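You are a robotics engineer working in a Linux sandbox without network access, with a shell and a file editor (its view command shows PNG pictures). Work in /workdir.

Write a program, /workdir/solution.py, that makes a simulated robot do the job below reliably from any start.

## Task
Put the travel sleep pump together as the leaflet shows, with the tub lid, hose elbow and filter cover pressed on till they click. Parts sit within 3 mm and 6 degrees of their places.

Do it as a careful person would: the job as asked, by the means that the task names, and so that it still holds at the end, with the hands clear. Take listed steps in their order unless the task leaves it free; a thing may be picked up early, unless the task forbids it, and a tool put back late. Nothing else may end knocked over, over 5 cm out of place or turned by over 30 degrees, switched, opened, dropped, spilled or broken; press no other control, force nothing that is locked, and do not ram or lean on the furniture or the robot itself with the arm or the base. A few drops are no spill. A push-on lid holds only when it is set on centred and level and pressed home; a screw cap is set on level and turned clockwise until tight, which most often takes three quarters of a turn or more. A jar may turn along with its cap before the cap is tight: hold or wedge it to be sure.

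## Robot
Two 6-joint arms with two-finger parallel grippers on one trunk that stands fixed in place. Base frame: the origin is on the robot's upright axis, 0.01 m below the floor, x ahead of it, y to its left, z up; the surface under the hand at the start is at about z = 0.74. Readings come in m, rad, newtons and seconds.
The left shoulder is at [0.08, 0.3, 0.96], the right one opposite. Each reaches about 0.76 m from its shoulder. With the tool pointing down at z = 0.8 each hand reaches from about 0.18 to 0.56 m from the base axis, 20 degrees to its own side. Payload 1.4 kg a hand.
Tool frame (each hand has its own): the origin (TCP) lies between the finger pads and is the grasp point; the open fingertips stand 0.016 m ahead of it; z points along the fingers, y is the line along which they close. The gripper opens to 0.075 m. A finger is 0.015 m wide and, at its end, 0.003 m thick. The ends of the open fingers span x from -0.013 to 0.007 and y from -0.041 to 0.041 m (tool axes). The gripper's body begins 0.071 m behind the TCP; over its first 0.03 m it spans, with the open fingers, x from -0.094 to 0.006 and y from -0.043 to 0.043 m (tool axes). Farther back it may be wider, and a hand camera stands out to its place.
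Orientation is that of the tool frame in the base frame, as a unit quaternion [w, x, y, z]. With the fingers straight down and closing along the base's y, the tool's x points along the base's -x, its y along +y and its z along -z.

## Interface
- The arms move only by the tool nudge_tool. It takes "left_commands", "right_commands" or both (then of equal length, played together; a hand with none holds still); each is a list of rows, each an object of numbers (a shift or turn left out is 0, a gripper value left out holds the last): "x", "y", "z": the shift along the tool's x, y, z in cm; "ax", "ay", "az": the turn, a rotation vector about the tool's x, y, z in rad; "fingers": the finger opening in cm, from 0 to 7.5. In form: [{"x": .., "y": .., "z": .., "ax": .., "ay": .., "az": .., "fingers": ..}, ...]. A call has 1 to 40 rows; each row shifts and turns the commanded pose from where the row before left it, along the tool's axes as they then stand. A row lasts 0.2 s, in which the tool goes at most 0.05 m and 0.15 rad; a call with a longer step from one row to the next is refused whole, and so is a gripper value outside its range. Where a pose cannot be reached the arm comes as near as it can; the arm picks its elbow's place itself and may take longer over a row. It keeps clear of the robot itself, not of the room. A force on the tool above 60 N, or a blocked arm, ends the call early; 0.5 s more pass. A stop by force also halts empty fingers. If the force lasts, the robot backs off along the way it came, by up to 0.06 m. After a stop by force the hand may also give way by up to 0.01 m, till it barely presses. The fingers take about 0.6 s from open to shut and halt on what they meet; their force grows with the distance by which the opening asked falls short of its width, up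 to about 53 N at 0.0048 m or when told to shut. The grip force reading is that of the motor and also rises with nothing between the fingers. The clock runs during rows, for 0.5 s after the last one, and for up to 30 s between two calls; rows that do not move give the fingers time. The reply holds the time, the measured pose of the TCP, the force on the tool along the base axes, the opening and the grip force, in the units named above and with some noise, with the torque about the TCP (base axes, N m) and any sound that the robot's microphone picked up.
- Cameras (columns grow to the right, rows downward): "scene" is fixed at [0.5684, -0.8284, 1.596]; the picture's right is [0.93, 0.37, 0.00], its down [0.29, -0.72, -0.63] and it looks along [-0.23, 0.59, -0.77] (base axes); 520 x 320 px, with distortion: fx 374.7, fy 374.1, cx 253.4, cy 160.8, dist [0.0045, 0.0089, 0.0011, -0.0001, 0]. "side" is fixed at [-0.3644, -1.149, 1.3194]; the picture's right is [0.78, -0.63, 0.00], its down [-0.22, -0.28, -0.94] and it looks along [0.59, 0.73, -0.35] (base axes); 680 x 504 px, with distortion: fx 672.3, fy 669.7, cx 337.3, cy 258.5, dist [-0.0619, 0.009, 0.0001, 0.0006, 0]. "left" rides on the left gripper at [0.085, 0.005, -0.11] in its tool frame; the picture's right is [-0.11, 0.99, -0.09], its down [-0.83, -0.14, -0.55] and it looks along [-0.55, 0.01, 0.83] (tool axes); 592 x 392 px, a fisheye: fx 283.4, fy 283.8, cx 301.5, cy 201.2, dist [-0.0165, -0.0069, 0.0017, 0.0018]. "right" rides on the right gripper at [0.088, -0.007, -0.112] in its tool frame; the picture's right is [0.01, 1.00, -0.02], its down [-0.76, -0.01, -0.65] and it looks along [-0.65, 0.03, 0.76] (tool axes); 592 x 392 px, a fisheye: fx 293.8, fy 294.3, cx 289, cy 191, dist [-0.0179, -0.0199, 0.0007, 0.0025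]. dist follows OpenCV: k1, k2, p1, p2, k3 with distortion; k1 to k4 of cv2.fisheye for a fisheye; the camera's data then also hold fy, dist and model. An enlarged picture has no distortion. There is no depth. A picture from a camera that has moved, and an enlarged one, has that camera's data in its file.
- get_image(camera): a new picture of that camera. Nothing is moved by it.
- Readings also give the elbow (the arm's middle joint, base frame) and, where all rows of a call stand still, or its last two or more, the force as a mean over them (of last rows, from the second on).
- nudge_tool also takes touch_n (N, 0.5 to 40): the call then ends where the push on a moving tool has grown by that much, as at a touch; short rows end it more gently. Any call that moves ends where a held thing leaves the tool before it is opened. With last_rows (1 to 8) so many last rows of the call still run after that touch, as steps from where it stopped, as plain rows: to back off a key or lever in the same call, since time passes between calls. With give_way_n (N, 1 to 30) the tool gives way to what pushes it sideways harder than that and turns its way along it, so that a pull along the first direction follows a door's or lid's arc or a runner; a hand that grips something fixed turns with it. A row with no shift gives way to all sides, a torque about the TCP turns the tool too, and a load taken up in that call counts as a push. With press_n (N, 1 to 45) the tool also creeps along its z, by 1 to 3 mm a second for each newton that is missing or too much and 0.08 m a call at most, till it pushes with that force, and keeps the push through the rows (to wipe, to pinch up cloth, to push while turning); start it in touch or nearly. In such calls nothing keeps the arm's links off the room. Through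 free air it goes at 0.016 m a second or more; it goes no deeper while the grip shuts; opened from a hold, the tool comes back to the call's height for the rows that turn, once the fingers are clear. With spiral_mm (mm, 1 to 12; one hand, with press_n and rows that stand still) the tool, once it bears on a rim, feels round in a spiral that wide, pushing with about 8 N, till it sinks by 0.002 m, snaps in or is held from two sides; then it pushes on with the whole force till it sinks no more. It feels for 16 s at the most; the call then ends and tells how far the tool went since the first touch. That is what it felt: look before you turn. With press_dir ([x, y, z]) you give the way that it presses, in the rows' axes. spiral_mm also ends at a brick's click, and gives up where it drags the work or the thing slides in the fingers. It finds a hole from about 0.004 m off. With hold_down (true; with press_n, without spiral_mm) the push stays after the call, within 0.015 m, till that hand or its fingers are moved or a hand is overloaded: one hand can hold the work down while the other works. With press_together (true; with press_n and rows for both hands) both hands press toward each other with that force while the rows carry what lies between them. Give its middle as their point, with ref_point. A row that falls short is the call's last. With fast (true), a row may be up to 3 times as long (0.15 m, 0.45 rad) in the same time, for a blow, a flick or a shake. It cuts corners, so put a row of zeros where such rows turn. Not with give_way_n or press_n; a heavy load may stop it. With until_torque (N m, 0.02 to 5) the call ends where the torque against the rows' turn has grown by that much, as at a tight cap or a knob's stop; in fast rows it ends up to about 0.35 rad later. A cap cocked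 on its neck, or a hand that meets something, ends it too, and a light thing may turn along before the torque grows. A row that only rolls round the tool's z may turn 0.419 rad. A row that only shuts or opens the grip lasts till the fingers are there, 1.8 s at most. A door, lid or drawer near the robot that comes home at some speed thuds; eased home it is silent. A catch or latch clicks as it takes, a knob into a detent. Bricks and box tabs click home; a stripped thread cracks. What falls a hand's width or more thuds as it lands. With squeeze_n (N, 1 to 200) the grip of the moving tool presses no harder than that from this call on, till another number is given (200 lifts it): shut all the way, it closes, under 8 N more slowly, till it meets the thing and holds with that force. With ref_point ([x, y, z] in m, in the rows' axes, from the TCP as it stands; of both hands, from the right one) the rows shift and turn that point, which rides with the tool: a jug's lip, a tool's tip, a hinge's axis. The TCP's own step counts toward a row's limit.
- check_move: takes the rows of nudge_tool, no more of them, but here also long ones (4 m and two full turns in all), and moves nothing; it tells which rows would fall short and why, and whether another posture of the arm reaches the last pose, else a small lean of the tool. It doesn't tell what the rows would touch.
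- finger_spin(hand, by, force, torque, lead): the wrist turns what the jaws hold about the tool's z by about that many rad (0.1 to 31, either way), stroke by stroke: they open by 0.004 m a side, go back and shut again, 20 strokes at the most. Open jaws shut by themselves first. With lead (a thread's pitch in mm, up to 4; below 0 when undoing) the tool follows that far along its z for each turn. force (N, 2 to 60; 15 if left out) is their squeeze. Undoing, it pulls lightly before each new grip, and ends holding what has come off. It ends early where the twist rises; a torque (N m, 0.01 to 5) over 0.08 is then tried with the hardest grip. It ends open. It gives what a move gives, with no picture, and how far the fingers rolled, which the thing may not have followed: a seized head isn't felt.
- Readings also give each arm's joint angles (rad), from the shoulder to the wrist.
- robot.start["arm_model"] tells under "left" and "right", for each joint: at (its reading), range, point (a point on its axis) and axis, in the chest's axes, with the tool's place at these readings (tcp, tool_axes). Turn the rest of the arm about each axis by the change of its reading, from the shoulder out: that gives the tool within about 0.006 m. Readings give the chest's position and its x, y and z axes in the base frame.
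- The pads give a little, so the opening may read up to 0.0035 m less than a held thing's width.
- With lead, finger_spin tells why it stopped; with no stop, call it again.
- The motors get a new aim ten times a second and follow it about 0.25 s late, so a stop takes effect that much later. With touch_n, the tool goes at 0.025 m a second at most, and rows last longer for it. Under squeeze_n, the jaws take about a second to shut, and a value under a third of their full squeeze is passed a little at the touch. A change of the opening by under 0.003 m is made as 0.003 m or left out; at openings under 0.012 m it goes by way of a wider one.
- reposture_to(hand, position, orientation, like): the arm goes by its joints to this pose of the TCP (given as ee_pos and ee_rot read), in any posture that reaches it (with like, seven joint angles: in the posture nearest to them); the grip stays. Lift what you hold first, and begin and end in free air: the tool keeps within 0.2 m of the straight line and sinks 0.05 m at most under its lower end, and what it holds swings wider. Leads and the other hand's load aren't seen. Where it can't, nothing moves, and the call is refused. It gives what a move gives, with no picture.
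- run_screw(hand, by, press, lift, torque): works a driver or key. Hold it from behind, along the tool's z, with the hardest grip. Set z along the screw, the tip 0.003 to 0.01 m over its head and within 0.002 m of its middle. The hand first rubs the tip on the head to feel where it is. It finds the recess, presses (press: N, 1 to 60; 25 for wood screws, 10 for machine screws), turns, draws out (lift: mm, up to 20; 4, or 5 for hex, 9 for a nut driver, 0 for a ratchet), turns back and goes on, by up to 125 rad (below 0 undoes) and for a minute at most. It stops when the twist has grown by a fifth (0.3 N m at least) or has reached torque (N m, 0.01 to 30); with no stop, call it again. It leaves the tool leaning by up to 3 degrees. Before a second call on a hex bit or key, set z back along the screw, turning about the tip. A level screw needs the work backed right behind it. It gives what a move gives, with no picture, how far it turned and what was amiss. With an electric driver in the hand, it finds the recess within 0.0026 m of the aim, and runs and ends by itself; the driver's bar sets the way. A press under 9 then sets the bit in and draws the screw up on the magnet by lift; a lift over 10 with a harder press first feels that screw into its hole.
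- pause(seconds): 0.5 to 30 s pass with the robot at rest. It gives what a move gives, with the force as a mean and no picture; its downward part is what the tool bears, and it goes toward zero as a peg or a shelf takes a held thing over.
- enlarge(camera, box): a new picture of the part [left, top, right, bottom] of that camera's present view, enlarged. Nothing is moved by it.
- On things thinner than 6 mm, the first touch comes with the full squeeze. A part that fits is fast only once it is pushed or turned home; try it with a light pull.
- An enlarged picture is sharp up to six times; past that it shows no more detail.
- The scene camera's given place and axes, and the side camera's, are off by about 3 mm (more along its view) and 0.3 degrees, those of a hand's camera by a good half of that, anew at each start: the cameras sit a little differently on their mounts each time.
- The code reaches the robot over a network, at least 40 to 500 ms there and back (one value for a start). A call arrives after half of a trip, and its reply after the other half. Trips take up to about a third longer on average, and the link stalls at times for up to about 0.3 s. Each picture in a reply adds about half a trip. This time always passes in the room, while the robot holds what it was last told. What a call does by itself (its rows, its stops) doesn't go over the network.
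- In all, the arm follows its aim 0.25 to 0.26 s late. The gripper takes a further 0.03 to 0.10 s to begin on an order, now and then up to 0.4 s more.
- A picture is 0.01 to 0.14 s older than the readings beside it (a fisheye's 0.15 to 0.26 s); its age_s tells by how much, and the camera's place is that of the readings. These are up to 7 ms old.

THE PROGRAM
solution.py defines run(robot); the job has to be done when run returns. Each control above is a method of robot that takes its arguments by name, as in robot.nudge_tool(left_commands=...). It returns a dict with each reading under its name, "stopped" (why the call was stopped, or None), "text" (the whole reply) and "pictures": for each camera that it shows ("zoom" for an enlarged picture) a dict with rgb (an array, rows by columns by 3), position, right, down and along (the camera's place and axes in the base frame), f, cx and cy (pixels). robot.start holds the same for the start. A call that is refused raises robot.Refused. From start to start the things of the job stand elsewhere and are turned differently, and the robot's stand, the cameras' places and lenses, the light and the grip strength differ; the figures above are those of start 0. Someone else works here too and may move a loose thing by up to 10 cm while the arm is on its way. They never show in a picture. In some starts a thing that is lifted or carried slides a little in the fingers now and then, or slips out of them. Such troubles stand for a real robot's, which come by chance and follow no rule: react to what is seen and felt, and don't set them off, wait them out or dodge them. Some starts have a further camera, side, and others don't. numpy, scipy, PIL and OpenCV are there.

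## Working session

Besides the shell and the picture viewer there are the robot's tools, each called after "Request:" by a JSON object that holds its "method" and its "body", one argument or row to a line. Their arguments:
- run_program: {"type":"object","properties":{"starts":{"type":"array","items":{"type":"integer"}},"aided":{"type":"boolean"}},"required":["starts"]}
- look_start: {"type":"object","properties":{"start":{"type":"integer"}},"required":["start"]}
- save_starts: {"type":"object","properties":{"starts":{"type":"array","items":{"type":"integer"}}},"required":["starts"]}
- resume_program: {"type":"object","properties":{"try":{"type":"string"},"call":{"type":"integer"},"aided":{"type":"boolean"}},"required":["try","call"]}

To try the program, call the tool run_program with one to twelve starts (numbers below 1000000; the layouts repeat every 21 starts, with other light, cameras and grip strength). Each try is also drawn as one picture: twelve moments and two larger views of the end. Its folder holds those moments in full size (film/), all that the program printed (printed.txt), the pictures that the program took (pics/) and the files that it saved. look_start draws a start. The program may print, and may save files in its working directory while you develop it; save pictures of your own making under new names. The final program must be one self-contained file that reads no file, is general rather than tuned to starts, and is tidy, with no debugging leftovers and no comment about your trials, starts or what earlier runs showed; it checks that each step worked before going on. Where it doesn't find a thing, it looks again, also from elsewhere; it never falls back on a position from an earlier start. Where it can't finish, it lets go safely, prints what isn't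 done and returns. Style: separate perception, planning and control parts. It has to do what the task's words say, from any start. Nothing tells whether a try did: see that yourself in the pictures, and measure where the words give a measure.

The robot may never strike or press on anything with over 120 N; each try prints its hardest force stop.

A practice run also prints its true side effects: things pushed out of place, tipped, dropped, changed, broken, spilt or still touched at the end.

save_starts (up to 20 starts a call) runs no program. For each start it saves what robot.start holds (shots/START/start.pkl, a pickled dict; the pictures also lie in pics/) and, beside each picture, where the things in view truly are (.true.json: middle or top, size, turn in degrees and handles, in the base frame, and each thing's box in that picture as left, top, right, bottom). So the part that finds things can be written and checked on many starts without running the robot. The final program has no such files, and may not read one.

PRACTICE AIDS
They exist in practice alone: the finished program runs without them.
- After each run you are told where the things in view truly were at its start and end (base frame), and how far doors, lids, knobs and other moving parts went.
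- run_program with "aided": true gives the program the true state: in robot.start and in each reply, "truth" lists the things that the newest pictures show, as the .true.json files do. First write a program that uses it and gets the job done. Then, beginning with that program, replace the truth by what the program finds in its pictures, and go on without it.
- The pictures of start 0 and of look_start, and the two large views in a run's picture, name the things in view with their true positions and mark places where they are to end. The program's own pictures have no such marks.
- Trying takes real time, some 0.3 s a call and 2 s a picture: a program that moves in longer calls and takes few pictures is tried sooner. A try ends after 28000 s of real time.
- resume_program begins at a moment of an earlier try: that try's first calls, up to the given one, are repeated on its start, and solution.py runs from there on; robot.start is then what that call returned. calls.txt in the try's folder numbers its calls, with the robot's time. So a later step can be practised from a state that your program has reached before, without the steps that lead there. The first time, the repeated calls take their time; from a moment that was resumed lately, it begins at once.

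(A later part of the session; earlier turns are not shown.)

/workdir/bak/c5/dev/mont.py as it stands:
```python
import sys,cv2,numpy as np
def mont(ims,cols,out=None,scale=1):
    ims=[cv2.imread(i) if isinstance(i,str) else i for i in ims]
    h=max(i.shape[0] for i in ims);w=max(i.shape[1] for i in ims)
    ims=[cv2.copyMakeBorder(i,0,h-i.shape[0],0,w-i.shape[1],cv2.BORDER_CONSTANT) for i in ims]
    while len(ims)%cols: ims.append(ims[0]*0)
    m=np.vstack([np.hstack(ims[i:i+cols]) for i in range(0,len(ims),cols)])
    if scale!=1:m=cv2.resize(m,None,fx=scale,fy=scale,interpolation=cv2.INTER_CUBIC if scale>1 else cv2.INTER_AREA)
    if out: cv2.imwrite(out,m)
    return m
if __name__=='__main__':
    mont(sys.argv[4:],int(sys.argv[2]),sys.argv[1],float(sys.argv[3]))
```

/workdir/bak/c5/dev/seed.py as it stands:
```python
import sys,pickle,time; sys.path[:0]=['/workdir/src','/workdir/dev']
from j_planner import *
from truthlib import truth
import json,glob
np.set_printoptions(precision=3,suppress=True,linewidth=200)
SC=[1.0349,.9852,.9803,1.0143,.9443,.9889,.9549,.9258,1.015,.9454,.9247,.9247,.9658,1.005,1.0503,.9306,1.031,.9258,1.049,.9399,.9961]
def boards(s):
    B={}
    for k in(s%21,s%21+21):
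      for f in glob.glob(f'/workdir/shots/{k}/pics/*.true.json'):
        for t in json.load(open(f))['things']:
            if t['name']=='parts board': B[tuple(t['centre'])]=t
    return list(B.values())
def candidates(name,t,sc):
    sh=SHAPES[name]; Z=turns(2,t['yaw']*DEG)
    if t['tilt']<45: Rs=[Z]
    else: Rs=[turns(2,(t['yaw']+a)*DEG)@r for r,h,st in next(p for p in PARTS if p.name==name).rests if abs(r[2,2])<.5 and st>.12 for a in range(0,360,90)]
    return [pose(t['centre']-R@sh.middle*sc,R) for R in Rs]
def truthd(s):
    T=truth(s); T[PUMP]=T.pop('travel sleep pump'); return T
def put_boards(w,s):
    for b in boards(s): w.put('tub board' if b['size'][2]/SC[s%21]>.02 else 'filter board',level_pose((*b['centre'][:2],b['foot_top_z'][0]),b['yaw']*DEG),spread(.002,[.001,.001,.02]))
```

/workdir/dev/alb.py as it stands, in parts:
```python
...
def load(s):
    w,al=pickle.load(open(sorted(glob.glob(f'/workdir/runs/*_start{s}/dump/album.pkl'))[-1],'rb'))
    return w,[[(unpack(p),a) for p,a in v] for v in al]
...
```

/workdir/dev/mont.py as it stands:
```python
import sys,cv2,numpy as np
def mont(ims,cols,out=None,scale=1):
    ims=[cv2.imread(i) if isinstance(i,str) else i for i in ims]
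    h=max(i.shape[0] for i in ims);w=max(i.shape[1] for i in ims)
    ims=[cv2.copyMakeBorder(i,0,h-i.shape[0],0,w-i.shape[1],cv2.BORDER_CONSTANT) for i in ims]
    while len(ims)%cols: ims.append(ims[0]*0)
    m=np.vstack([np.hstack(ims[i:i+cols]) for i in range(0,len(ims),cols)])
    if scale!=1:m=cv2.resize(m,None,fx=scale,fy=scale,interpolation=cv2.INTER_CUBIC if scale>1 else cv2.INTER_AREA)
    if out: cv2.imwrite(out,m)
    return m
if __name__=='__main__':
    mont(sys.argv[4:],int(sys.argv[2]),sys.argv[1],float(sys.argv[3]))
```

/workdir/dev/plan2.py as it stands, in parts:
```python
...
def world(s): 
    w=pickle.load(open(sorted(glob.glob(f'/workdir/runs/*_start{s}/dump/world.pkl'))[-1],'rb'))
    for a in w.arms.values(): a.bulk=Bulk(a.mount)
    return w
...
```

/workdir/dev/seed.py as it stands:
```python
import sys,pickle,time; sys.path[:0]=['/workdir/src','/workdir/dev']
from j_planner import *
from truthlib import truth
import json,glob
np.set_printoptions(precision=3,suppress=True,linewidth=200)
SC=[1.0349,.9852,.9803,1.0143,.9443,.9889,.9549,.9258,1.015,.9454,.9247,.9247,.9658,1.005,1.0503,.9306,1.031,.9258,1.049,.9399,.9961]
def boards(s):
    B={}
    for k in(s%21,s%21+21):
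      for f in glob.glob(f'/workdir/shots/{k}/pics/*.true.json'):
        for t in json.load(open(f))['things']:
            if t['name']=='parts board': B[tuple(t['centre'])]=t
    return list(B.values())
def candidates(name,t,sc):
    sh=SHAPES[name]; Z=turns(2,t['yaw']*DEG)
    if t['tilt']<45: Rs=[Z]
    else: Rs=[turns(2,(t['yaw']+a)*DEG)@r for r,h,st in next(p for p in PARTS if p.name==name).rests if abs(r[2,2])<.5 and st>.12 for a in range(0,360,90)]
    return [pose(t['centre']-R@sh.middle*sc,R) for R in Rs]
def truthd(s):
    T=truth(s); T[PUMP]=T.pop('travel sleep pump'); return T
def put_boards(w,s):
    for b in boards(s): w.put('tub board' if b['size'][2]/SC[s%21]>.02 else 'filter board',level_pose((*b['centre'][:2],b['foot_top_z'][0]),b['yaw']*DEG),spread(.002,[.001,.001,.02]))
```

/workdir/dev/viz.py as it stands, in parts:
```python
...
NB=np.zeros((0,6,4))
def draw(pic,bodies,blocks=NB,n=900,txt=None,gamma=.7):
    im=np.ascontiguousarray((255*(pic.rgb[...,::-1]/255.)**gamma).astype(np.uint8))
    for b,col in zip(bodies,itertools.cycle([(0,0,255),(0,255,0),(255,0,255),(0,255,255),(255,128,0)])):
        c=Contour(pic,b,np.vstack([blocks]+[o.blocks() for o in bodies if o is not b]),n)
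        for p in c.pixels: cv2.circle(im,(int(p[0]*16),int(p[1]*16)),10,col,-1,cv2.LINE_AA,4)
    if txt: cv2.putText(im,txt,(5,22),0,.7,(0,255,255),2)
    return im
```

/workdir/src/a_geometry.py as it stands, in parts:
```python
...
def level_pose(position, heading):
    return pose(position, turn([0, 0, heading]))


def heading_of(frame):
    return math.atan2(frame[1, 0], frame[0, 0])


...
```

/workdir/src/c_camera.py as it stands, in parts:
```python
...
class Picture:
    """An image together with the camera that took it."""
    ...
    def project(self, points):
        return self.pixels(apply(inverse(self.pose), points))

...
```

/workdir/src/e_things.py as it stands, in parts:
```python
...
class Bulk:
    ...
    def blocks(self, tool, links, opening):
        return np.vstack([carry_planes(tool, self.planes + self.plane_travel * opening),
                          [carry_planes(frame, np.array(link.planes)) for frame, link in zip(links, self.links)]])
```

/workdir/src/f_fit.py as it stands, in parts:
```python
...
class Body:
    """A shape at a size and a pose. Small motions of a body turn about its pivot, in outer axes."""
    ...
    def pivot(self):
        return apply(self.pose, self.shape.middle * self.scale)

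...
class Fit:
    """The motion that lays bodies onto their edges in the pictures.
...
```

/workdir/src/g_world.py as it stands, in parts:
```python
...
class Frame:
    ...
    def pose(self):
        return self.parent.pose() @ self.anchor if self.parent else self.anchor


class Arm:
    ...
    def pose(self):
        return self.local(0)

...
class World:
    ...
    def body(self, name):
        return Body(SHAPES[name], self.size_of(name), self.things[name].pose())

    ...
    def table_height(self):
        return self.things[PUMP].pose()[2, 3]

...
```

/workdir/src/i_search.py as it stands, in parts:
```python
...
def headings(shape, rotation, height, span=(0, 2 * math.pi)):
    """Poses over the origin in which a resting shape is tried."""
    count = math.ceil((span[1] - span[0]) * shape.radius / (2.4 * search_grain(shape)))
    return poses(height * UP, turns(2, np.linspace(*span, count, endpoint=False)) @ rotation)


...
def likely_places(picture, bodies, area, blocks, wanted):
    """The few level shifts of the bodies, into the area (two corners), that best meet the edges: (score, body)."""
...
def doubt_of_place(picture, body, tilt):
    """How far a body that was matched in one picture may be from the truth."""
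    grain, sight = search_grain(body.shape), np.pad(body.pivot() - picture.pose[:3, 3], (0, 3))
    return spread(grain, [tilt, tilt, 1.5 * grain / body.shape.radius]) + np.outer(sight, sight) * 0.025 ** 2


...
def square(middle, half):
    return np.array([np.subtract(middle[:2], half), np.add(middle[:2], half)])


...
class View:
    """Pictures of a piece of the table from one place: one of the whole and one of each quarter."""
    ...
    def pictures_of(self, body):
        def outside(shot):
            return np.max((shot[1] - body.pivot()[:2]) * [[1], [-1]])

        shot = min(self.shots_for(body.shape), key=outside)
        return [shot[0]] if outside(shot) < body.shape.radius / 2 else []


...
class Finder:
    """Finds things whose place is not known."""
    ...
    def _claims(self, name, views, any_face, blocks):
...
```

```bash
cd /workdir && cat src/n_*.py src/o_*.py; cat dev/run_job.py dev/tracing.py dev/stub.py dev/ed.py dev/ctx.sh
```

```text
from m_handling import *  # build: drop

# Things that are easy to tell come first, since they may hide the others or look like them.
SEARCH_ORDER = [LEAFLET, "water tub", "tub seal", "tub lid", "filter cover", "coarse filter", "hose elbow",
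                *BOARDS, "baffle", "pleated filter"]


class Survey:
    """Looks round till each thing has been seen in one place from two sides."""

    def __init__(self, world, eyes, driver, random):
        self.world, self.eyes, self.driver, self.random = world, eyes, driver, random
        self.finder = Finder(world, eyes)
        self.table = []

    def begin(self):
        for hand in HANDS:
            self.eyes.find_own_fingers(hand)
        self._find_pump()
        middle = self.world.body(PUMP).pivot()[1]
        self.table = [square((0.51, middle + side * 0.24), 0.24) for side in (1, -1)]
        seen = [self._sees_pump_again(hand) for hand in HANDS]
        for arm, count in zip(self.world.arms.values(), seen):
            self._calibrate(arm, count)
        self.finder.find([LEAFLET], [View(self.eyes, camera, square((0.75, middle), (0.2, 0.3)), quarters=False)
                                     for camera in self.eyes.lenses])
        self.seek(SEARCH_ORDER, self.table)

    def _find_pump(self):
        area = square((0.48, 0), (0.22, 0.4))
        for swivel in (0, 0.3, 0.5):
            if swivel:
                for arm in self.world.arms.values():
                    self.driver.follow(arm, [arm.home + (-swivel * np.sign(arm.kinematics.foot[1]), -swivel, 0, 0, 0, 0)])
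            for camera in ("scene", *HANDS, "side"):
                if camera in self.eyes.lenses and self._sees_pump(camera, area, Finder.TABLE_HEIGHT):
                    return
                self.world.forget(PUMP)
        raise Mishap("the pump is nowhere to be seen")

    def _sees_pump(self, camera, area, height):
        return self.finder.find_pump(self.eyes.close_up(camera, level_points(area, height + 0.04), 0.1), area)

    def _sees_pump_again(self, camera):
        pump = self.world.body(PUMP)
        return any(self._sees_pump(camera, square(pump.pivot(), reach), pump.pose[2, 3]) for reach in (0.07, 0.17))

    def _calibrate(self, arm, seen):
        """Learns an arm's errors from how its camera sees the pump from several sides."""
        sights = []
        while seen < 4 and len(sights) < 7:
            self.view(arm, self.world.body(PUMP).points(), 0.3 if seen else 0.4, sights)
            seen += bool(seen and self.eyes.look_at(PUMP, [arm.name]) or self._sees_pump_again(arm.name))
        if not seen:
            raise Mishap("the %s hand's camera does not see the pump" % arm.name)
        self.driver.park(arm)

    def view(self, arm, points, distance, sights):
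        """Brings a hand's camera to where it sees the points otherwise than along these lines of sight."""
        with contextlib.suppress(Mishap):
            self.driver.travel(arm, plan_viewpoint(self.world, arm, points, distance, self.random, unlike=sights))
        sights.append(points.mean(axis=0) - self.world.cameras[arm.name].pose()[:3, 3])

    def _onlooker(self, spot):
        """The empty hand that is best placed to look at a spot, with its fingers out of its camera's way."""
        arm = min(self.world.arms.values(),
                  key=lambda arm: abs(arm.kinematics.foot[1] - spot[1]) + bool(self.world.held_by(arm)))
        if arm.opening < WIDEST - 5 * MM:
            self.driver.set_fingers(arm, WIDEST)
        return arm

    def _photograph(self, area, sights):
        """Views of an area from two places that are not among the sights yet, and at first from the scene camera."""
        views = [] if sights else [View(self.eyes, "scene", area)]
        middle, width = area.mean(axis=0), np.ptp(area, axis=0).max()
        arm = self._onlooker(middle)
        for _ in range(2):
            self.view(arm, level_points(square(middle, 0.38 * width), self.world.table_height()), 0.2 + width / 2, sights)
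            views.append(View(self.eyes, arm.name, area))
        self.driver.park(arm)
        return views

    def seek(self, names, areas, rounds=3):
        """Finds those of the things that have no place; tells whether all the parts among them have one now."""
        latest, sights = [], [[] for _ in areas]
        for attempt in range(rounds):
            earlier, latest = latest, [view for area, taken in zip(areas, sights) for view in self._photograph(area, taken)]
            views = latest + earlier
            for name in names:
                missing = [each for each in (BOARDS if name in BOARDS else [name]) if each not in self.world.things]
                if missing and not self.finder.find(missing, views) and name not in STANDING_FLAT:
                    self.finder.find(missing, views, any_face=True)
            if all(name in self.world.things or name in STANDING_FLAT and attempt for name in names):
                return True
        return False

    def sees_from_elsewhere(self, name):
        """Looks from other sides for a thing near its place; tells whether two of these looks showed it."""
        world = self.world
        arm, seen = self._onlooker(world.body(name).pivot()), 0
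        sights = [world.body(name).pivot() - world.cameras[arm.name].pose()[:3, 3]]
        world.loosen(name, spread(3 * MM, 5 * DEG))
        while seen < 2 and len(sights) < 3 + seen:
            self.view(arm, world.body(name).points(), 0.24, sights)
            self.eyes.look_at(PUMP, [arm.name])
            seen += bool(self.eyes.look_at(name, [arm.name]))
        return seen == 2

    def find_again(self, name):
        area = square(self.world.body(name).pivot(), 0.16)
        self.world.forget(name)
        self.driver.park_both()
        self.seek([name], [area], rounds=2)

    def find_pump_again(self):
        arm, sights = self._onlooker(self.world.body(PUMP).pivot()), []
        seen = self._sees_pump_again("scene")
        while seen < 2 and len(sights) < 4:
            self.view(arm, self.world.body(PUMP).points(), 0.4, sights)
            seen += self._sees_pump_again(arm.name)
        if not seen:
            raise Lost(PUMP)
from n_survey import *  # build: drop

MOST_STEPS = 14         # for one part
MOST_PUSHES = 4


class Job:
    """Puts the parts on in the leaflet's order, and sees that each is home before it takes the next."""

    def __init__(self, robot):
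        self.robot, self.random = robot, np.random.default_rng(0)
        self.world = World(robot.start)
        self.eyes = Eyes(robot, self.world)
        self.driver = Driver(robot, self.world, self.random)
        self.survey, self.handler = (kind(self.world, self.eyes, self.driver, self.random) for kind in (Survey, Handler))
        self.undone = list(PARTS)
        self.pushes = 0

    def run(self):
        self.survey.begin()
        while self.undone:
            self._fit(self.undone[0])
            self.undone.pop(0)

    def _fit(self, part):
        self.driver.clicks = self.pushes = 0
        trouble = None
        for _ in range(MOST_STEPS):
            try:
                if trouble:
                    self._recover(part, trouble)
                trouble = None
                if self._step(part):
                    return
            except (Mishap, self.robot.Refused) as mishap:
                trouble = mishap
        raise Mishap(trouble or "the %s does not go home" % part.name)

    def _step(self, part):
        """Does the next thing that the part needs; tells whether it is home."""
        world = self.world
        if part.name not in world.things and not self.survey.seek([part.name], self.survey.table):
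            raise Mishap("the %s is nowhere to be seen" % part.name)
        if world.things[part.name].parent is world.things[PUMP]:
            self.handler.inspect(part)
            if not self._is_home(part) and not Misfit(world, part).guided:
                self.survey.sees_from_elsewhere(part.name)
            if self._is_home(part):
                world.put(part.name, Misfit(world, part).seat, spread(0.5 * MM, 0.5 * DEG), world.things[PUMP])
                return True
            if Misfit(world, part).guided and (part.tight or self.pushes < MOST_PUSHES) or self.driver.clicks:
                self._push(part)
                return False
        self.pushes = 0
        self._carry(part)
        return False

    def _is_home(self, part):
        """A part that may still sink has to sit better than the task asks, since the measure has its errors."""
        misfit, is_fast = Misfit(self.world, part), self.driver.clicks or self.pushes >= MOST_PUSHES
        return (self.driver.clicks or not part.clicks) and misfit.guided and misfit.proud < (3 if is_fast else 1.8) * MM

    def _push(self, part):
        body = self.world.body(part.name)
        spots = [(apply(flip, spot), opening) for spot, opening in part.pushes for flip in part.symmetries]
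        spot, opening = max(spots, key=lambda push: apply(body.pose, push[0])[2])
        self.pushes += 1
        force = min(43 + 4 * self.pushes, 52) if part.tight else 12 + 6 * self.pushes
        self.handler.push(part, spot, opening * self.world.scale, force)

    def _carry(self, part):
        """Brings the part one station nearer to its seat."""
        legs = Router(self.world, part, self.random).legs()
        if not legs:
            raise Lost(part.name, "no hand can bring the %s to its seat")
        if not self.world.holder(part.name):
            self.handler.pick(part, legs[0])
        self.handler.place(part, legs[0])

    def _recover(self, part, trouble):
        """Backs the hands off, and looks for what was lost."""
        world = self.world
        lost = part.name if self.handler.has_dropped(part) else trouble.name if isinstance(trouble, Lost) else None
        for arm in world.arms.values():
            self.handler.back_off(arm)
        if lost is None:
            self.driver.park_both()
        elif lost == PUMP:
            self.survey.find_pump_again()
        elif not self.survey.sees_from_elsewhere(lost):
            if world.holder(lost):
                self.handler.put_back(part)
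            self.survey.find_again(lost)

    def withdraw(self):
        """Sets down what is still held, and takes both hands away."""
        for part in self.undone:
            with contextlib.suppress(Mishap, self.robot.Refused):
                if not self.handler.has_dropped(part) and self.world.holder(part.name):
                    self.handler.put_back(part)
        for arm in [*self.world.arms.values()] * 2 if PUMP in self.world.things else []:
            with contextlib.suppress(Mishap, self.robot.Refused):
                self.handler.back_off(arm)
                self.driver.park(arm)


def run(robot):
    job = Job(robot)
    try:
        job.run()
    except (Mishap, robot.Refused) as mishap:
        print("Stopped, since %s. Not done: %s." % (mishap, ", ".join(part.name for part in job.undone)))
    else:
        print("The pump is put together.")
    finally:
        job.withdraw()
from tracing import *
import o_job,traceback,resource
from o_job import *
EV=[]
def say(*a): s=' '.join(map(str,a)); log('##',s); EV.append(s)
def short(n): return n.replace(' filter','').split()[-1][:4]
def tilt(T): return math.degrees(math.acos(min(1,-T[2,2])))*(1 if T[2,0]<0 else -1)
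def wrapm(cls,name,pre=None,post=None):
    f=getattr(cls,name)
    def g(self,*a,**k):
        if pre: pre(self,*a,**k)
        r=f(self,*a,**k)
        if post: post(self,r,*a,**k)
        return r
    setattr(cls,name,g)
J=[None]; CALLS=[0]
def pre_step(self,part):
    J[0]=self; d=self.driver
    dump(f'state{CALLS[0]}',dict(world=self.world,aims={a.name:t for a,t in d.aims.items()},clicks=d.clicks,undone=len(self.undone),table=self.survey.table,casts=self.eyes.casts,lenses=self.eyes.lenses if not os.path.exists('dump/world.pkl') else None))
    if not os.path.exists('dump/world.pkl'): dump('world',self.world); dump('lenses',self.eyes.lenses)
    log(f'== step {part.name} call {CALLS[0]} cpu {time.process_time():.0f}')
wrapm(Job,'_step',pre_step,lambda s,r,p: r and log('## HOME',p.name))
wrapm(Job,'_recover',lambda s,p,t: say('!',f'[{CALLS[0]}]',str(t)[:110]))
def post_legs(self,L):
    s=short(self.part.name)+' '+'+'.join(f'{l.arm.name[0].upper()}{l.width*1e3:.0f}({tilt(l.start.body.pose@l.grasp):.0f},{tilt(l.end.body.pose@l.grasp):.0f}){l.cost:.1f}' for l in L)
    log('## route',s,*([ 'short %.1f'%(L[0].short*1e3),'tcp',L[0].grasp[:3,3]*1e3] if L else []))
    if len(L)!=1: EV.append(f'{short(self.part.name)}x{len(L)}')
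wrapm(Router,'legs',None,post_legs)
wrapm(Misfit,'__init__',None,lambda s,r,w,p: LAST.get('mf')!=(t:=rel(s.seat,w.body(p.name).pose)) and (LAST.update(mf=t),log('## misfit',t,'p%.1f'%(s.proud*1e3))))
wrapm(Handler,'push',None,lambda s,r,p,*a: say('push',short(p.name)))
class Counting:
    def __init__(s,r): s._r=r; s.start=r.start; s.Refused=r.Refused
    def __getattr__(s,n):
        f=getattr(s._r,n)
        def g(**k): CALLS[0]+=1; return f(**k)
        return g
def run(robot):
    try: o_job.run(Counting(robot))
    except Exception: print(traceback.format_exc()[-900:])
    print('; '.join(EV)); print('cpu %.0f mem %d calls %d'%(time.process_time(),resource.getrusage(0).ru_maxrss//1024,CALLS[0]))
def restore(robot,folder,call):
    S=pickle.load(open(f'/workdir/runs/{folder}/dump/state{call}.pkl','rb')); CALLS[0]=call
    robot=Counting(robot); robot.start=robot.pause(seconds=.5)
    j=Job.__new__(Job); j.robot=robot; j.random=np.random.default_rng(1); w=j.world=S['world']
    for a in w.arms.values(): a.bulk=Bulk(a.mount)
    e=j.eyes=Eyes.__new__(Eyes); e.robot=robot; e.world=w; e.casts=S['casts']; e.lenses=pickle.load(open(f'/workdir/runs/{folder}/dump/lenses.pkl','rb'))
    d=j.driver=Driver(robot,w,j.random); d.aims={w.arms[k]:v for k,v in S['aims'].items()}; d.clicks=S['clicks']
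    j.survey,j.handler=Survey(w,e,d,j.random),Handler(w,e,d,j.random); j.survey.table=S['table']; j.undone=PARTS[-S['undone']:]; j.pushes=0
    return j
def resume(robot,folder,call,parts=9,do=None):
    j=restore(robot,folder,call)
    try:
        if do: do(j)
        else:
            for _ in range(min(parts,len(j.undone))): j._fit(j.undone[0]); j.undone.pop(0)
    except Exception: print(traceback.format_exc()[-500:])
    print('; '.join(EV))
"""dev-only tracing: logs fits and calls, saves overlays"""
import sys,os; sys.path[:0]=['/workdir/src','/workdir/dev']
import h_eyes,l_driver
from n_survey import *
import i_search,time,pickle,copy
from viz import draw
np.set_printoptions(precision=1,suppress=True,linewidth=200)
LOG=open('trace.txt','w',buffering=1); os.makedirs('ov',exist_ok=True); N=[0,0]; LAST={}
JL=open('joints.txt','w',buffering=1)
def log(*a): print(*a,file=LOG)
def v6(v): return '[%.1f %.1f %.1f|%.1f %.1f %.1f]'%(*(v[:3]*1e3),*(v[3:]/DEG))
def rel(a,b): d=inverse(a)@b; return v6(np.r_[d[:3,3],turn_vector(d[:3,:3])])
_l=Eyes._learn
def _learn(self,fit,*a): LAST['fit']=fit; LAST['doubt']=a[0]; return _l(self,fit,*a)
Eyes._learn=_learn
_m=Eyes.measure
def measure(self,picture,name,*a,**k):
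    cam=self.world.cameras[picture.camera].pose(); bl=self.blocks(name)
    b=self.world.body(name); ok=_m(self,picture,name,*a,**k); f=LAST['fit']; N[0]+=1
    if not ok or f.support<.65 or name=='water tub': dump(f'f{N[0]}',(pack(picture),name,b.scale,b.pose,bl,LAST['doubt'],f.support))
    log(f'  fit{N[0]} {picture.camera} {name} sup {f.support:.2f} shown {f.shown:.2f} {v6(f.vector)} r{f.all_round:.2f} c{colour_share(picture,f) if f.shown else 0:.2f}', '' if ok else 'REJECT')
    if ok and name==PUMP and picture.camera in HANDS: print('SEEN',picture.camera,*np.round(np.r_[self.world.arms[picture.camera].posture,(inverse(cam)@f.body.pose)[:3].ravel(),b.scale,f.shown],5),file=JL)
    keep=picture.pose; picture.pose=cam
    cv2.imwrite(f'ov/{N[0]}.jpg',draw(picture,[f.body],bl,300,f'{N[0]} {picture.camera} {f.support:.2f}')); picture.pose=keep
    return ok
Eyes.measure=measure
_s=Driver._note
def _note(self,r):
        _s(self,r); f=sys._getframe(1); arm=f.f_locals['arm']; who=[]
        while f and len(who)<2:
            if f.f_code.co_name not in('follow','move','_send'): who.append(f.f_code.co_name)
            f=f.f_back
        kin=arm.kinematics; q=arm.posture; L=kin.levers(q,np.zeros(3)); T0=kin.forward(q); ax=np.array([turn_vector(kin.forward(q+1e-4*np.eye(6)[i])[:3,:3]@T0[:3,:3].T)/1e-4 for i in range(6)])
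        tau=L@self.force(arm)+ax@np.array(r[arm.name+'_moment']); print(r['clock'],arm.name,'<'.join(who),*np.round(np.r_[q,kin.solve(self.aims[arm]),tau,self.force(arm),L[:,2]],4),file=JL)
        t=arm.read_tool(r); w=self.world; held=w.held_by(arm); extra=''
        if held and PUMP in w.things:
            p=next(p for p in PARTS if p.name==held); B=w.body(held).pose; S=w.nearest_seat(p,B)
            if gap(S,B)[0]<.1: extra='seat'+rel(S,B)
        snd=[l for l in r['text'].split('\n') if not l.startswith(('left_','right_','chest','clock')) and 'joints allow' not in l]
        log(f"t{r['clock']:.0f} {arm.name[0]} {'<'.join(who)} z{(arm.pose()[2,3]-(w.table_height() if PUMP in w.things else 0))*1e3:.1f}",'e(%.0f %.0f %.0f)'%tuple((t[:3,3]-self.aims[arm][:3,3])*1e3),'F(%.0f %.0f %.0f)'%tuple(self.force(arm)),f"o{arm.opening*1e3:.1f}",extra,*snd)
Driver._note=_note

os.makedirs('dump',exist_ok=True)
def pack(pic):
    p=copy.copy(pic); p.rgb=cv2.imencode('.png',pic.rgb)[1]; return p
def dump(name,obj): pickle.dump(obj,open(f'dump/{name}.pkl','wb'))
_c=Finder._claims
def _claims(self,name,views,any_face,blocks):
    t=time.process_time(); C=_c(self,name,views,any_face,blocks); L=sorted(C,key=lambda c:-sum(c.votes))
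    L=L[:1]+[c for c in L[1:] if not alike(c.body,L[0].body)][:1]
    log(f'  search {name} {len(views)} views {"ANY" if any_face else ""} {time.process_time()-t:.1f}s',*[f'{(np.array(c.votes)*100).round().astype(int)} at {(c.body.pivot()*1e3).round().astype(int)}' for c in L])
    return C
Finder._claims=_claims
_f=Finder.find
def find(self,names,views,*a,**k):
    ok=_f(self,names,views,*a,**k)
    if not ok and not k: N[1]+=1; log('  MISS',names,N[1]); dump(f's{N[1]}',(self.world,names,[[(pack(p),ar) for p,ar in v.shots] for v in views]))
    return ok
Finder.find=find
import sys; sys.path[:0]=['/workdir/src','/workdir/dev']
from run_job import run
def sub(f,a,b,n=1):
    f=f if '/' in f else __import__('glob').glob(f'/workdir/src/{f}_*.py')[0]
    s=open(f).read(); assert a in s,(f,a); assert n==0 or s.count(a)==1,('many',f,a); open(f,'w').write(s.replace(a,b))
#!/bin/bash
# ctx.sh folder pattern before after
grep -m${5:-1} -B$3 -A$4 -F "$2" /workdir/runs/$1/trace.txt | cut -c1-${W:-112}
```

```bash
cd /workdir && grep -n "search\|MISS" runs/032_start58/trace.txt | cut -c1-170 | head -50; ls runs/032_start58/dump | head -50; ls dev
```

```text
18:  search leaflet 4 views  1.3s [36 30 20] at [806 -22 872] [-11] at [ 724 -145  871]
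25:  search water tub 6 views  4.4s [ 26 -26] at [597 256 782] [-13] at [598 270 779]
26:  MISS ['water tub'] 1
27:  search water tub 6 views ANY 13.0s [25] at [579 -77 738] [ 31  14 -37] at [579 -86 752]
28:  search tub seal 6 views  2.8s [27 10 40] at [571 144 764] [ 39 -15  39] at [579 151 761]
29:  search tub lid 6 views  3.8s [ 21 -11  22] at [433 233 775] [-9] at [441 255 764]
30:  search filter cover 6 views  3.1s [ 43 -25  44] at [ 621 -381  765] [ 43  39 -22] at [ 631 -375  763]
31:  search coarse filter 6 views  3.2s [ 32  11 -41] at [ 528 -403  755] [ 24 -32] at [ 517 -408  763]
32:  MISS ['coarse filter'] 2
33:  search coarse filter 6 views ANY 4.1s [ 32  14 -48] at [ 527 -402  757] [ 24 -32] at [ 517 -408  763]
34:  search hose elbow 6 views  7.6s [ 29  24 -51] at [ 504 -272  756] [ 32 -35] at [ 493 -280  761]
35:  MISS ['hose elbow'] 3
36:  search hose elbow 6 views ANY 12.6s [ 32 -35] at [ 493 -280  761] [-7] at [ 742 -158  772]
37:  search tub board 6 views  2.7s [16 16 13] at [507 192 751] [-5] at [ 567 -343  751]
38:  search filter board 6 views  2.7s [ 23 -28] at [501 190 748] [ 27  23 -59] at [ 579 -338  747]
39:  search filter board 6 views  2.2s [ 27  23 -59] at [ 579 -338  747] [-15] at [ 533 -331  749]
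40:  MISS ['filter board'] 4
41:  search baffle 6 views  4.9s [-2] at [558 143 775] [-4] at [559 228 750]
42:  MISS ['baffle'] 5
43:  search baffle 6 views ANY 5.5s [-2] at [558 143 775] [-4] at [605 188 750]
44:  search pleated filter 6 views  3.1s [ 31 -14   8] at [ 644 -255  766] [-2] at [ 380 -109  764]
45:  MISS ['pleated filter'] 6
46:  search pleated filter 6 views ANY 4.3s [ 31 -14   8] at [ 644 -255  766] [-3] at [384 -75 764]
53:  search water tub 10 views  8.0s [ 22  17 -30  26] at [588 242 777] [-11] at [ 692 -148  779]
54:  search coarse filter 10 views  6.1s [ 39  22 -34  24  18] at [ 516 -409  762] [-12] at [ 534 -415  754]
55:  search hose elbow 10 views  14.1s [ 32  31  27 -40  25] at [ 494 -280  760] [ 29  21  28  26 -60] at [ 502 -275  757]
56:  search filter board 10 views  4.3s [ 32  28  31 -54  33] at [ 570 -344  747] [ 22  20  22 -47  20] at [ 570 -344  747]
57:  search baffle 10 views  8.2s [0] at [ 550 -159  775] [-1] at [ 476 -151  775]
58:  MISS ['baffle'] 7
59:  search baffle 10 views ANY 9.9s [-1] at [ 506 -154  774] [-1] at [ 476 -151  775]
60:  search pleated filter 10 views  5.7s [ 31  27  13 -21   5] at [ 645 -256  764] [ 8  2 17  3  4] at [ 654 -251  760]
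67:  search baffle 8 views  8.9s [-1] at [ 476 -151  775] [-2] at [ 506 -155  775]
68:  MISS ['baffle'] 8
69:  search baffle 8 views ANY 10.9s [-1] at [ 506 -154  774] [-1] at [ 476 -151  775]
198:  search baffle 6 views  4.7s [ 15   0 -14] at [ 455 -152  773] [0] at [ 670 -215  771]
199:  MISS ['baffle'] 9
200:  search baffle 6 views ANY 5.7s [-1] at [ 667 -214  770] [-1] at [643 211 770]
207:  search baffle 10 views  8.0s [0] at [ 670 -215  771] [-9] at [ 550 -165  771]
208:  MISS ['baffle'] 10
209:  search baffle 10 views ANY 10.0s [-2] at [728 -45 770] [-3] at [724 184 770]
216:  search baffle 8 views  7.5s [-9] at [ 550 -165  771] [-10] at [ 572 -169  771]
217:  MISS ['baffle'] 11
218:  search baffle 8 views ANY 9.2s [-3] at [724 184 770] [-9] at [ 550 -165  771]
227:  search baffle 6 views  4.9s [-2] at [646 177 771] [-3] at [477  59 746]
228:  MISS ['baffle'] 12
229:  search baffle 6 views ANY 5.8s [-1] at [ 551 -236  770] [-3] at [477  59 746]
236:  search baffle 10 views  9.0s [-2] at [646 177 771] [-3] at [477  59 746]
237:  MISS ['baffle'] 13
238:  search baffle 10 views ANY 10.8s [-1] at [ 551 -236  770] [-3] at [477  59 746]
245:  search baffle 8 views  8.2s [5 8 8] at [ 451 -145  759] [-1] at [ 430 -383  771]
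f1.pkl
f10.pkl
f11.pkl
f12.pkl
f13.pkl
f14.pkl
f15.pkl
f18.pkl
f19.pkl
f2.pkl
f20.pkl
f21.pkl
f22.pkl
f23.pkl
f24.pkl
f25.pkl
f26.pkl
f27.pkl
f28.pkl
f29.pkl
f30.pkl
f31.pkl
f32.pkl
f36.pkl
f37.pkl
f38.pkl
f42.pkl
f43.pkl
f44.pkl
f48.pkl
f49.pkl
f50.pkl
lenses.pkl
s1.pkl
s10.pkl
s11.pkl
s12.pkl
s13.pkl
s14.pkl
s15.pkl
s16.pkl
s17.pkl
s18.pkl
s19.pkl
s2.pkl
s20.pkl
s21.pkl
s22.pkl
s23.pkl
s24.pkl
__pycache__
alb.py
board1.py
build.py
cal_baffle.pkl
cal_coarse.pkl
cal_cover.pkl
cal_elbow.pkl
cal_lid.pkl
cal_pleated.pkl
cal_pump.pkl
cal_seal.pkl
cal_tub.pkl
calfinger.py
calib.py
col1.py
ctx.sh
ed.py
exp_servo.py
fitstat.py
flex1.py
flex2.py
id1.py
id2.py
id3.py
id4.py
jumps.py
kin.pkl
kin1.py
kin2.py
kin3.py
models.py
mont.py
near.py
plan1.py
plan2.py
plan3.py
rig.py
route.py
run_album.py
run_job.py
run_survey.py
s1.py
s2.py
seed.py
seeded.py
self1.py
self2.py
st.py
stub.py
tbl.py
top1.py
tracing.py
truthlib.py
viz.py
vp1.py
waveplot.py
why.py
```

```bash
cd /workdir && head -24 runs/032_start58/trace.txt | cut -c1-150; cat dev/s2.py | head -40; cat dev/viz.py; ls runs/032_start58; cat runs/032_start58/*.json 2>/dev/null | head -c 600
```

```text
  fit1 left pump sup 0.59 shown 0.66 [0.2 0.3 0.0|-0.2 0.0 0.0] r0.04 c1.00 
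  fit2 left pump sup 0.62 shown 0.66 [-0.1 -0.3 -0.2|-0.0 0.0 0.1] r0.06 c1.00 
  fit3 right pump sup 0.77 shown 0.36 [2.3 -1.8 0.2|0.3 -0.5 -1.9] r0.12 c1.00 
t14 l travel<view z183.4 e(1 0 -0) F(-4 4 -2) o74.9 
  fit4 left pump sup 0.83 shown 0.59 [3.3 -9.7 10.3|-1.7 0.1 0.8] r0.22 c1.00 
t20 l travel<view z188.5 e(1 -0 0) F(-5 8 -2) o74.9 
  fit5 left pump sup 0.77 shown 0.68 [1.0 2.7 0.4|0.2 0.0 0.4] r0.22 c1.00 
t27 l travel<view z223.0 e(1 1 1) F(4 -3 1) o74.9 
  fit6 left pump sup 0.81 shown 0.66 [0.7 0.4 0.8|0.0 -0.3 0.0] r0.26 c1.00 
t34 l travel<park z256.0 e(1 1 -1) F(4 2 2) o74.9 
t39 r travel<view z202.0 e(-2 -1 1) F(-5 -1 -1) o74.9 
  fit7 right pump sup 0.84 shown 0.73 [-14.9 16.5 2.7|1.6 0.3 0.3] r0.30 c1.00 
t45 r travel<view z275.6 e(-1 1 2) F(-5 -3 -4) o74.9 
  fit8 right pump sup 0.89 shown 0.63 [-0.3 0.2 -1.2|0.4 0.2 -0.3] r0.36 c1.00 
t48 r travel<view z204.7 e(-2 -2 0) F(2 1 1) o74.9 
  fit9 right pump sup 0.88 shown 0.63 [0.2 -1.1 0.2|-0.0 -0.2 -0.1] r0.30 c1.00 
t55 r travel<park z251.0 e(-2 -0 -1) F(5 -2 1) o74.9 
  search leaflet 4 views  1.3s [36 30 20] at [806 -22 872] [-11] at [ 724 -145  871]
t66 l travel<view z328.5 e(-0 1 0) F(-2 -1 -3) o74.9 
t74 l travel<view z267.6 e(-0 2 -1) F(3 -2 3) o74.9 
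t81 l travel<park z255.6 e(1 2 0) F(-3 -1 -1) o74.9 
t88 r travel<view z304.0 e(-1 -0 1) F(2 -2 2) o74.9 
t96 r travel<view z400.1 e(-2 -1 -1) F(-1 -1 -2) o74.9 
t104 r travel<park z250.5 e(0 -3 -1) F(3 -1 1) o74.9 
from seed import *
from viz import *
P=[]
for s in (0,1,2,4,9,10,12,14,16,20):
    pic=Picture(pickle.load(open(f'shots/{s}/start.pkl','rb'))['pictures']['scene']); pic.cast=np.zeros(3); P.append(pic)
for lean in(27,29,30,32,35,38):
  for H in(257,263):
    L=H/math.cos(lean*DEG); sh=Shape().solid((1,210),chamfered(0,L),axes=turns(1,lean*DEG)).block((1,210),(0,L),axes=turns(1,lean*DEG)).finish()
    B=[likely_places(p,[Body(sh,1,f) for f in headings(sh,np.eye(3),.735,(-.5,.5))],np.array([[.6,-.4],[.85,.4]]),NB,1)[0] for p in P]
    print(lean,round(L),np.mean([b.score for b in B]).round(3),np.mean([Fit([(p,b,NB)],spread(.008,[1e-3,1e-3,.03])).support for p,b in zip(P,B)]).round(3))
import sys; sys.path.insert(0,'/workdir/src')
from f_fit import *
from mont import mont
NB=np.zeros((0,6,4))
def draw(pic,bodies,blocks=NB,n=900,txt=None,gamma=.7):
    im=np.ascontiguousarray((255*(pic.rgb[...,::-1]/255.)**gamma).astype(np.uint8))
    for b,col in zip(bodies,itertools.cycle([(0,0,255),(0,255,0),(255,0,255),(0,255,255),(255,128,0)])):
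        c=Contour(pic,b,np.vstack([blocks]+[o.blocks() for o in bodies if o is not b]),n)
        for p in c.pixels: cv2.circle(im,(int(p[0]*16),int(p[1]*16)),10,col,-1,cv2.LINE_AA,4)
    if txt: cv2.putText(im,txt,(5,22),0,.7,(0,255,255),2)
    return im
calls.txt
dump
film
film.png
joints.txt
ov
pics
printed.txt
solution.py
trace.txt
```

```bash
cd /workdir && ls runs/032_start58/pics | head -12; python dev/mont.py /tmp/m.png 3 0.75 runs/032_start58/pics/00[3]*.png runs/032_start58/ov/{1,2,3,4,7}.jpg; python - <<'E'
import sys; sys.path[:0]=['src','dev']
import pickle
from o_job import *
w=pickle.load(open('runs/032_start58/dump/world.pkl','rb'))
print(w.scale, w.table_height(), {n:(w.body(n).pivot()*1e3).round() for n in w.things})
for a in w.arms.values(): print(a.errors.round(3))
E
```

```text
000_left.json
000_left.png
000_right.json
000_right.png
000_scene.json
000_scene.png
000_side.json
000_side.png
001_zoom.json
001_zoom.png
002_zoom.json
002_zoom.png
1.0373349720360114 0.7393989283286427 {'pump': array([498., -82., 788.]), 'leaflet': array([806., -21., 871.]), 'tub seal': array([571., 144., 764.]), 'tub lid': array([433., 233., 775.]), 'filter cover': array([ 621., -381.,  765.]), 'tub board': array([507., 192., 751.]), 'water tub': array([588., 242., 777.]), 'coarse filter': array([ 516., -409.,  762.]), 'hose elbow': array([ 494., -280.,  760.]), 'filter board': array([ 570., -344.,  749.]), 'pleated filter': array([ 645., -256.,  764.])}
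[-0.003  0.001  0.004  0.048  0.025 -0.048  0.    -0.016 -0.007 -0.008
 -0.007 -0.    -0.003 -0.001  0.     0.009 -0.017 -0.    -0.    -0.
  0.     0.    -0.    -0.   ]
[-0.002  0.006  0.01   0.063  0.007 -0.105  0.    -0.01  -0.007  0.002
 -0.017 -0.     0.003  0.001 -0.     0.    -0.014 -0.     0.     0.
  0.     0.     0.    -0.   ]
```

View /tmp/m.png

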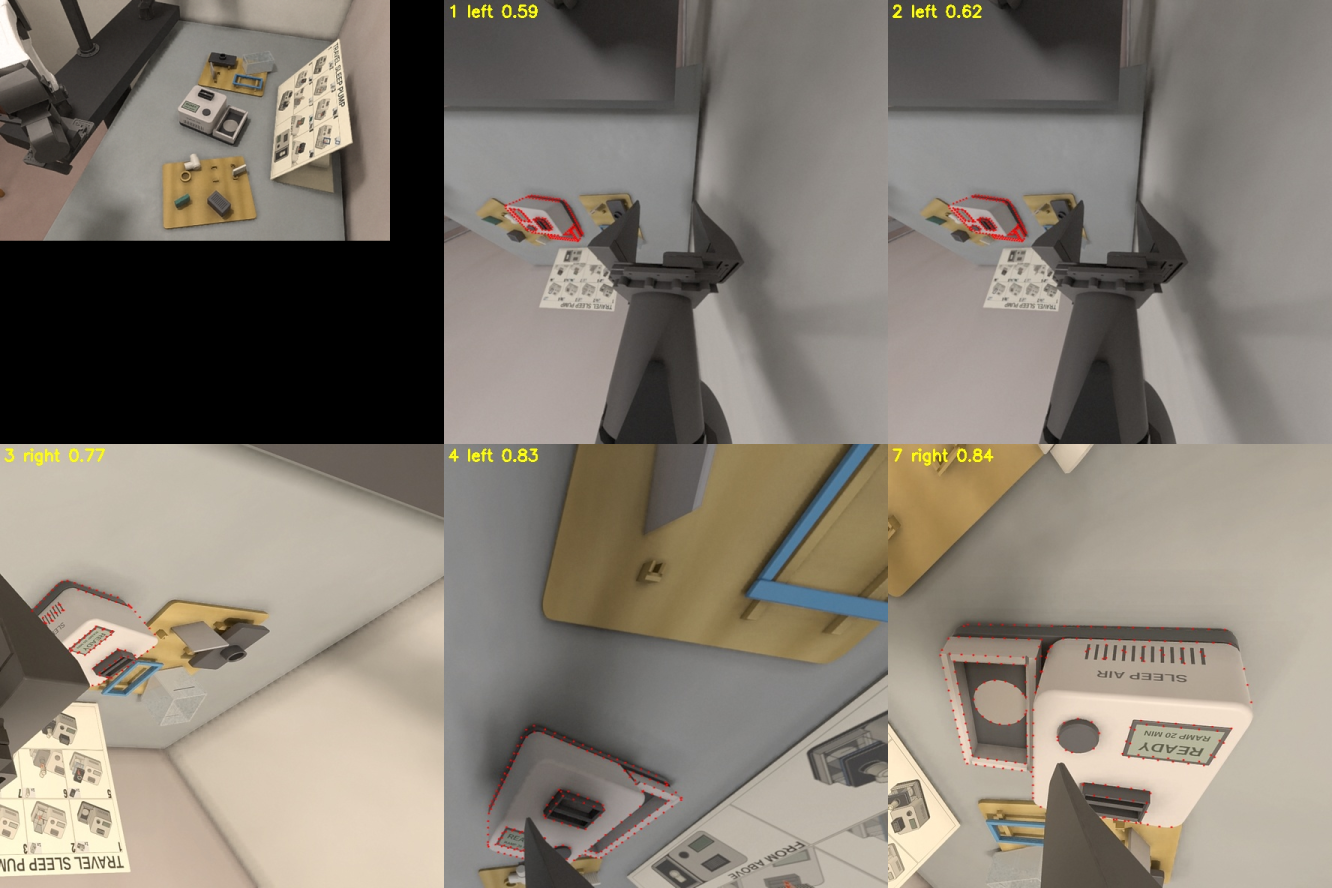

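```bash
cd /workdir && cat > dev/p58.py <<'E'
import sys; sys.path[:0]=['src','dev']
import pickle,json
from o_job import *
from viz import draw,NB
from PIL import Image
f=sys.argv[1]
d=json.load(open(f'runs/{f}/pics/003_zoom.json')); d['rgb']=np.array(Image.open(f'runs/{f}/pics/003_zoom.png').convert('RGB'))
print({k:v for k,v in d.items() if k!='rgb'})
p=Picture(d); p.camera='scene'
shape=SHAPES[PUMP]; table=.74; area=square((0.48,0),(0.22,0.4))
frames=np.vstack([headings(shape,np.eye(3),table+s*(p.pose[2,3]-table)) for s in(-.1,-.05,0,.05,.1)])
for sc,b in likely_places(p,[Body(shape,1,fr) for fr in frames],area,NB,5):
    fit=Fit([(p,b,NB)],doubt_of_place(p,b,.5*DEG))
    print(round(sc,2),(b.pivot()*1e3).round(),round(heading_of(b.pose)/DEG),'->',round(fit.support,2),round(fit.shown,2),round(fit.all_round,2),(fit.body.pivot()*1e3).round())
E
OPENBLAS_NUM_THREADS=1 python dev/p58.py 032_start58; for r in runs/03[012]_*; do echo $r $(head -3 $r/trace.txt | grep fit | cut -c1-40 | tr '\n' ' '); done
```

```text
{'position': [0.7138, -0.7011, 1.5803], 'right': [0.9388, 0.3445, 0.0], 'down': [0.2594, -0.7071, -0.6579], 'along': [-0.2266, 0.6176, -0.7531], 'f': 382.2, 'cx': 274.7, 'cy': 141.1, 'age_s': 0.07}
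0.89 [ 520. -105.  829.] -5 -> 0.58 0.79 -0.06 [517. -97. 817.]
0.89 [511. -78. 787.] -5 -> 0.57 0.78 -0.03 [516. -92. 811.]
0.83 [505. -46. 745.] -5 -> 0.55 0.79 -0.01 [515. -87. 803.]
0.81 [ 529. -138.  871.] -10 -> 0.53 0.78 -0.12 [ 519. -103.  825.]
0.77 [501. -18. 703.] -5 -> 0.43 0.82 -0.12 [506. -51. 748.]
runs/030_start49 fit1 scene pump sup 0.79 shown 0.68 [- fit2 left pump sup 0.63 shown 0.54 [-0 fit3 right pump sup 0.90 shown 0.58 [0
runs/030_start51 fit1 left pump sup 0.90 shown 0.67 [0. fit2 left pump sup 0.92 shown 0.67 [0. fit3 right pump sup 0.82 shown 0.75 [0
runs/030_start52 fit1 scene pump sup 0.73 shown 0.54 [- fit2 left pump sup 0.86 shown 0.58 [-0 fit3 right pump sup 0.80 shown 0.74 [0
runs/030_start53 fit1 scene pump sup 0.71 shown 0.82 [0 fit2 right pump sup 0.71 shown 0.76 [0
runs/031_start54 fit1 scene pump sup 0.64 shown 0.73 [- fit2 left pump sup 0.81 shown 0.83 [0. fit3 right pump sup 0.79 shown 0.75 [0
runs/031_start55 fit1 scene pump sup 0.69 shown 0.78 [0 fit2 left pump sup 0.85 shown 0.51 [-0 fit3 right pump sup 0.81 shown 0.75 [-
runs/031_start56 fit1 scene pump sup 0.76 shown 0.60 [- fit2 left pump sup 0.72 shown 0.33 [0. fit3 right pump sup 0.83 shown 0.48 [0
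runs/031_start57 fit1 scene pump sup 0.67 shown 0.80 [- fit2 left pump sup 0.76 shown 0.37 [-0 fit3 right pump sup 0.87 shown 0.78 [0
runs/032_start58 fit1 left pump sup 0.59 shown 0.66 [0. fit2 left pump sup 0.62 shown 0.66 [-0 fit3 right pump sup 0.77 shown 0.36 [2
runs/032_start59 fit1 scene pump sup 0.66 shown 0.69 [- fit2 left pump sup 0.84 shown 0.77 [-0 fit3 right pump sup 0.80 shown 0.52 [0
runs/032_start60 fit1 scene pump sup 0.80 shown 0.63 [- fit2 left pump sup 0.85 shown 0.72 [-0 fit3 right pump sup 0.88 shown 0.57 [-
runs/032_start61 fit1 scene pump sup 0.71 shown 0.75 [- fit2 left pump sup 0.85 shown 0.82 [0. fit3 right pump sup 0.88 shown 0.35 [0
runs/032_start62 fit1 scene pump sup 0.64 shown 0.78 [- fit2 left pump sup 0.84 shown 0.83 [-0 fit3 right pump sup 0.82 shown 0.75 [0
runs/032_start63 fit1 scene pump sup 0.77 shown 0.72 [0 fit2 left pump sup 0.75 shown 0.67 [-0 fit3 right pump sup 0.81 shown 0.66 [0
runs/032_start70 fit1 scene pump sup 0.70 shown 0.78 [0 fit2 left pump sup 0.80 shown 0.58 [-0 fit3 right pump sup 0.92 shown 0.61 [0
runs/032_start72 fit1 left pump sup 0.87 shown 0.62 [-0 fit2 left pump sup 0.91 shown 0.61 [0. fit3 right pump sup 0.76 shown 0.75 [0
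```

```bash
cd /workdir && cat > dev/miss.py <<'E'
"""miss.py folder n x y : replay a failed search, list claims near x,y"""
import sys; sys.path[:0]=['/workdir/src','/workdir/dev']
import pickle
from o_job import *
from viz import draw,NB
from mont import mont
np.set_printoptions(suppress=True,linewidth=200)
def load(f,n):
    w,names,vs=pickle.load(open(f'/workdir/runs/{f}/dump/s{n}.pkl','rb')); V=[]
    for shots in vs:
        v=View.__new__(View); v.shots=shots; V.append(v)
        for p,_ in shots: p.rgb=cv2.imdecode(p.rgb,-1)
    return w,names,V
if __name__=='__main__':
    w,names,V=load(*sys.argv[1:3]); at=np.array(list(map(float,sys.argv[3:5])))
    F=Finder(w,None); blocks=np.vstack([w.body(n).blocks() for n in w.things])
    C=F._claims(names[0],V,len(sys.argv)>5,blocks)
    for c in C: print((np.array(c.votes)*100).round().astype(int),(c.body.pivot()*1e3).round().astype(int),round(heading_of(c.body.pose)/DEG),c.pictures[0].camera,'<<<' if np.linalg.norm(c.body.pivot()[:2]-at)<.02 else '')
    b=Body(SHAPES[names[0]],w.scale,level_pose((*at,w.table_height()+.009),0)); near=[c for c in C if np.linalg.norm(c.body.pivot()[:2]-at)<.02]
    if near: b=max(near,key=lambda c:sum(c.votes)).body
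    ims=[]
    for v in V:
        for p in v.pictures_of(b):
            im=draw(p,[b],np.vstack([blocks,p.screens]),60); c=p.project(b.pivot()); r=int(1.6*b.shape.radius*p.focal[0]/np.linalg.norm(b.pivot()-p.pose[:3,3]))
            ims.append(cv2.resize(cv2.getRectSubPix(im,(2*r,2*r),(float(c[0]),float(c[1]))),(330,330)))
    cv2.imwrite('/tmp/m.png',np.hstack(ims))
E
OPENBLAS_NUM_THREADS=1 python dev/miss.py 032_start58 10 .425 .135
```

```text
[-9] [ 550 -165  771] 172 right 
[   4 -106] [ 665 -215  771] 116 right 
[-68] [671 147 746] 90 left 
[-38] [476  79 771] 0 left 
[-58] [670 139 746] 97 left 
[-63] [488  81 771] 0 left 
[-10] [ 572 -169  771] 165 right 
[-14] [ 564 -167  771] 0 right 
[-38] [474  79 771] 172 left 
[-54] [ 719 -272  746] 120 right 
[-14] [724 183 771] 15 left 
[-26] [562   1 771] 0 left 
[-18] [560   1 771] 172 left 
[-47] [668  89 771] 97 left 
[-45] [662 141 771] 97 left 
[-25] [608 415 771] 7 left 
[-50] [ 383 -347  746] 7 right 
[-12] [ 662 -219  771] 90 right 
[0] [ 670 -215  771] 97 right 
[-48] [479  57 746] 7 left 
```

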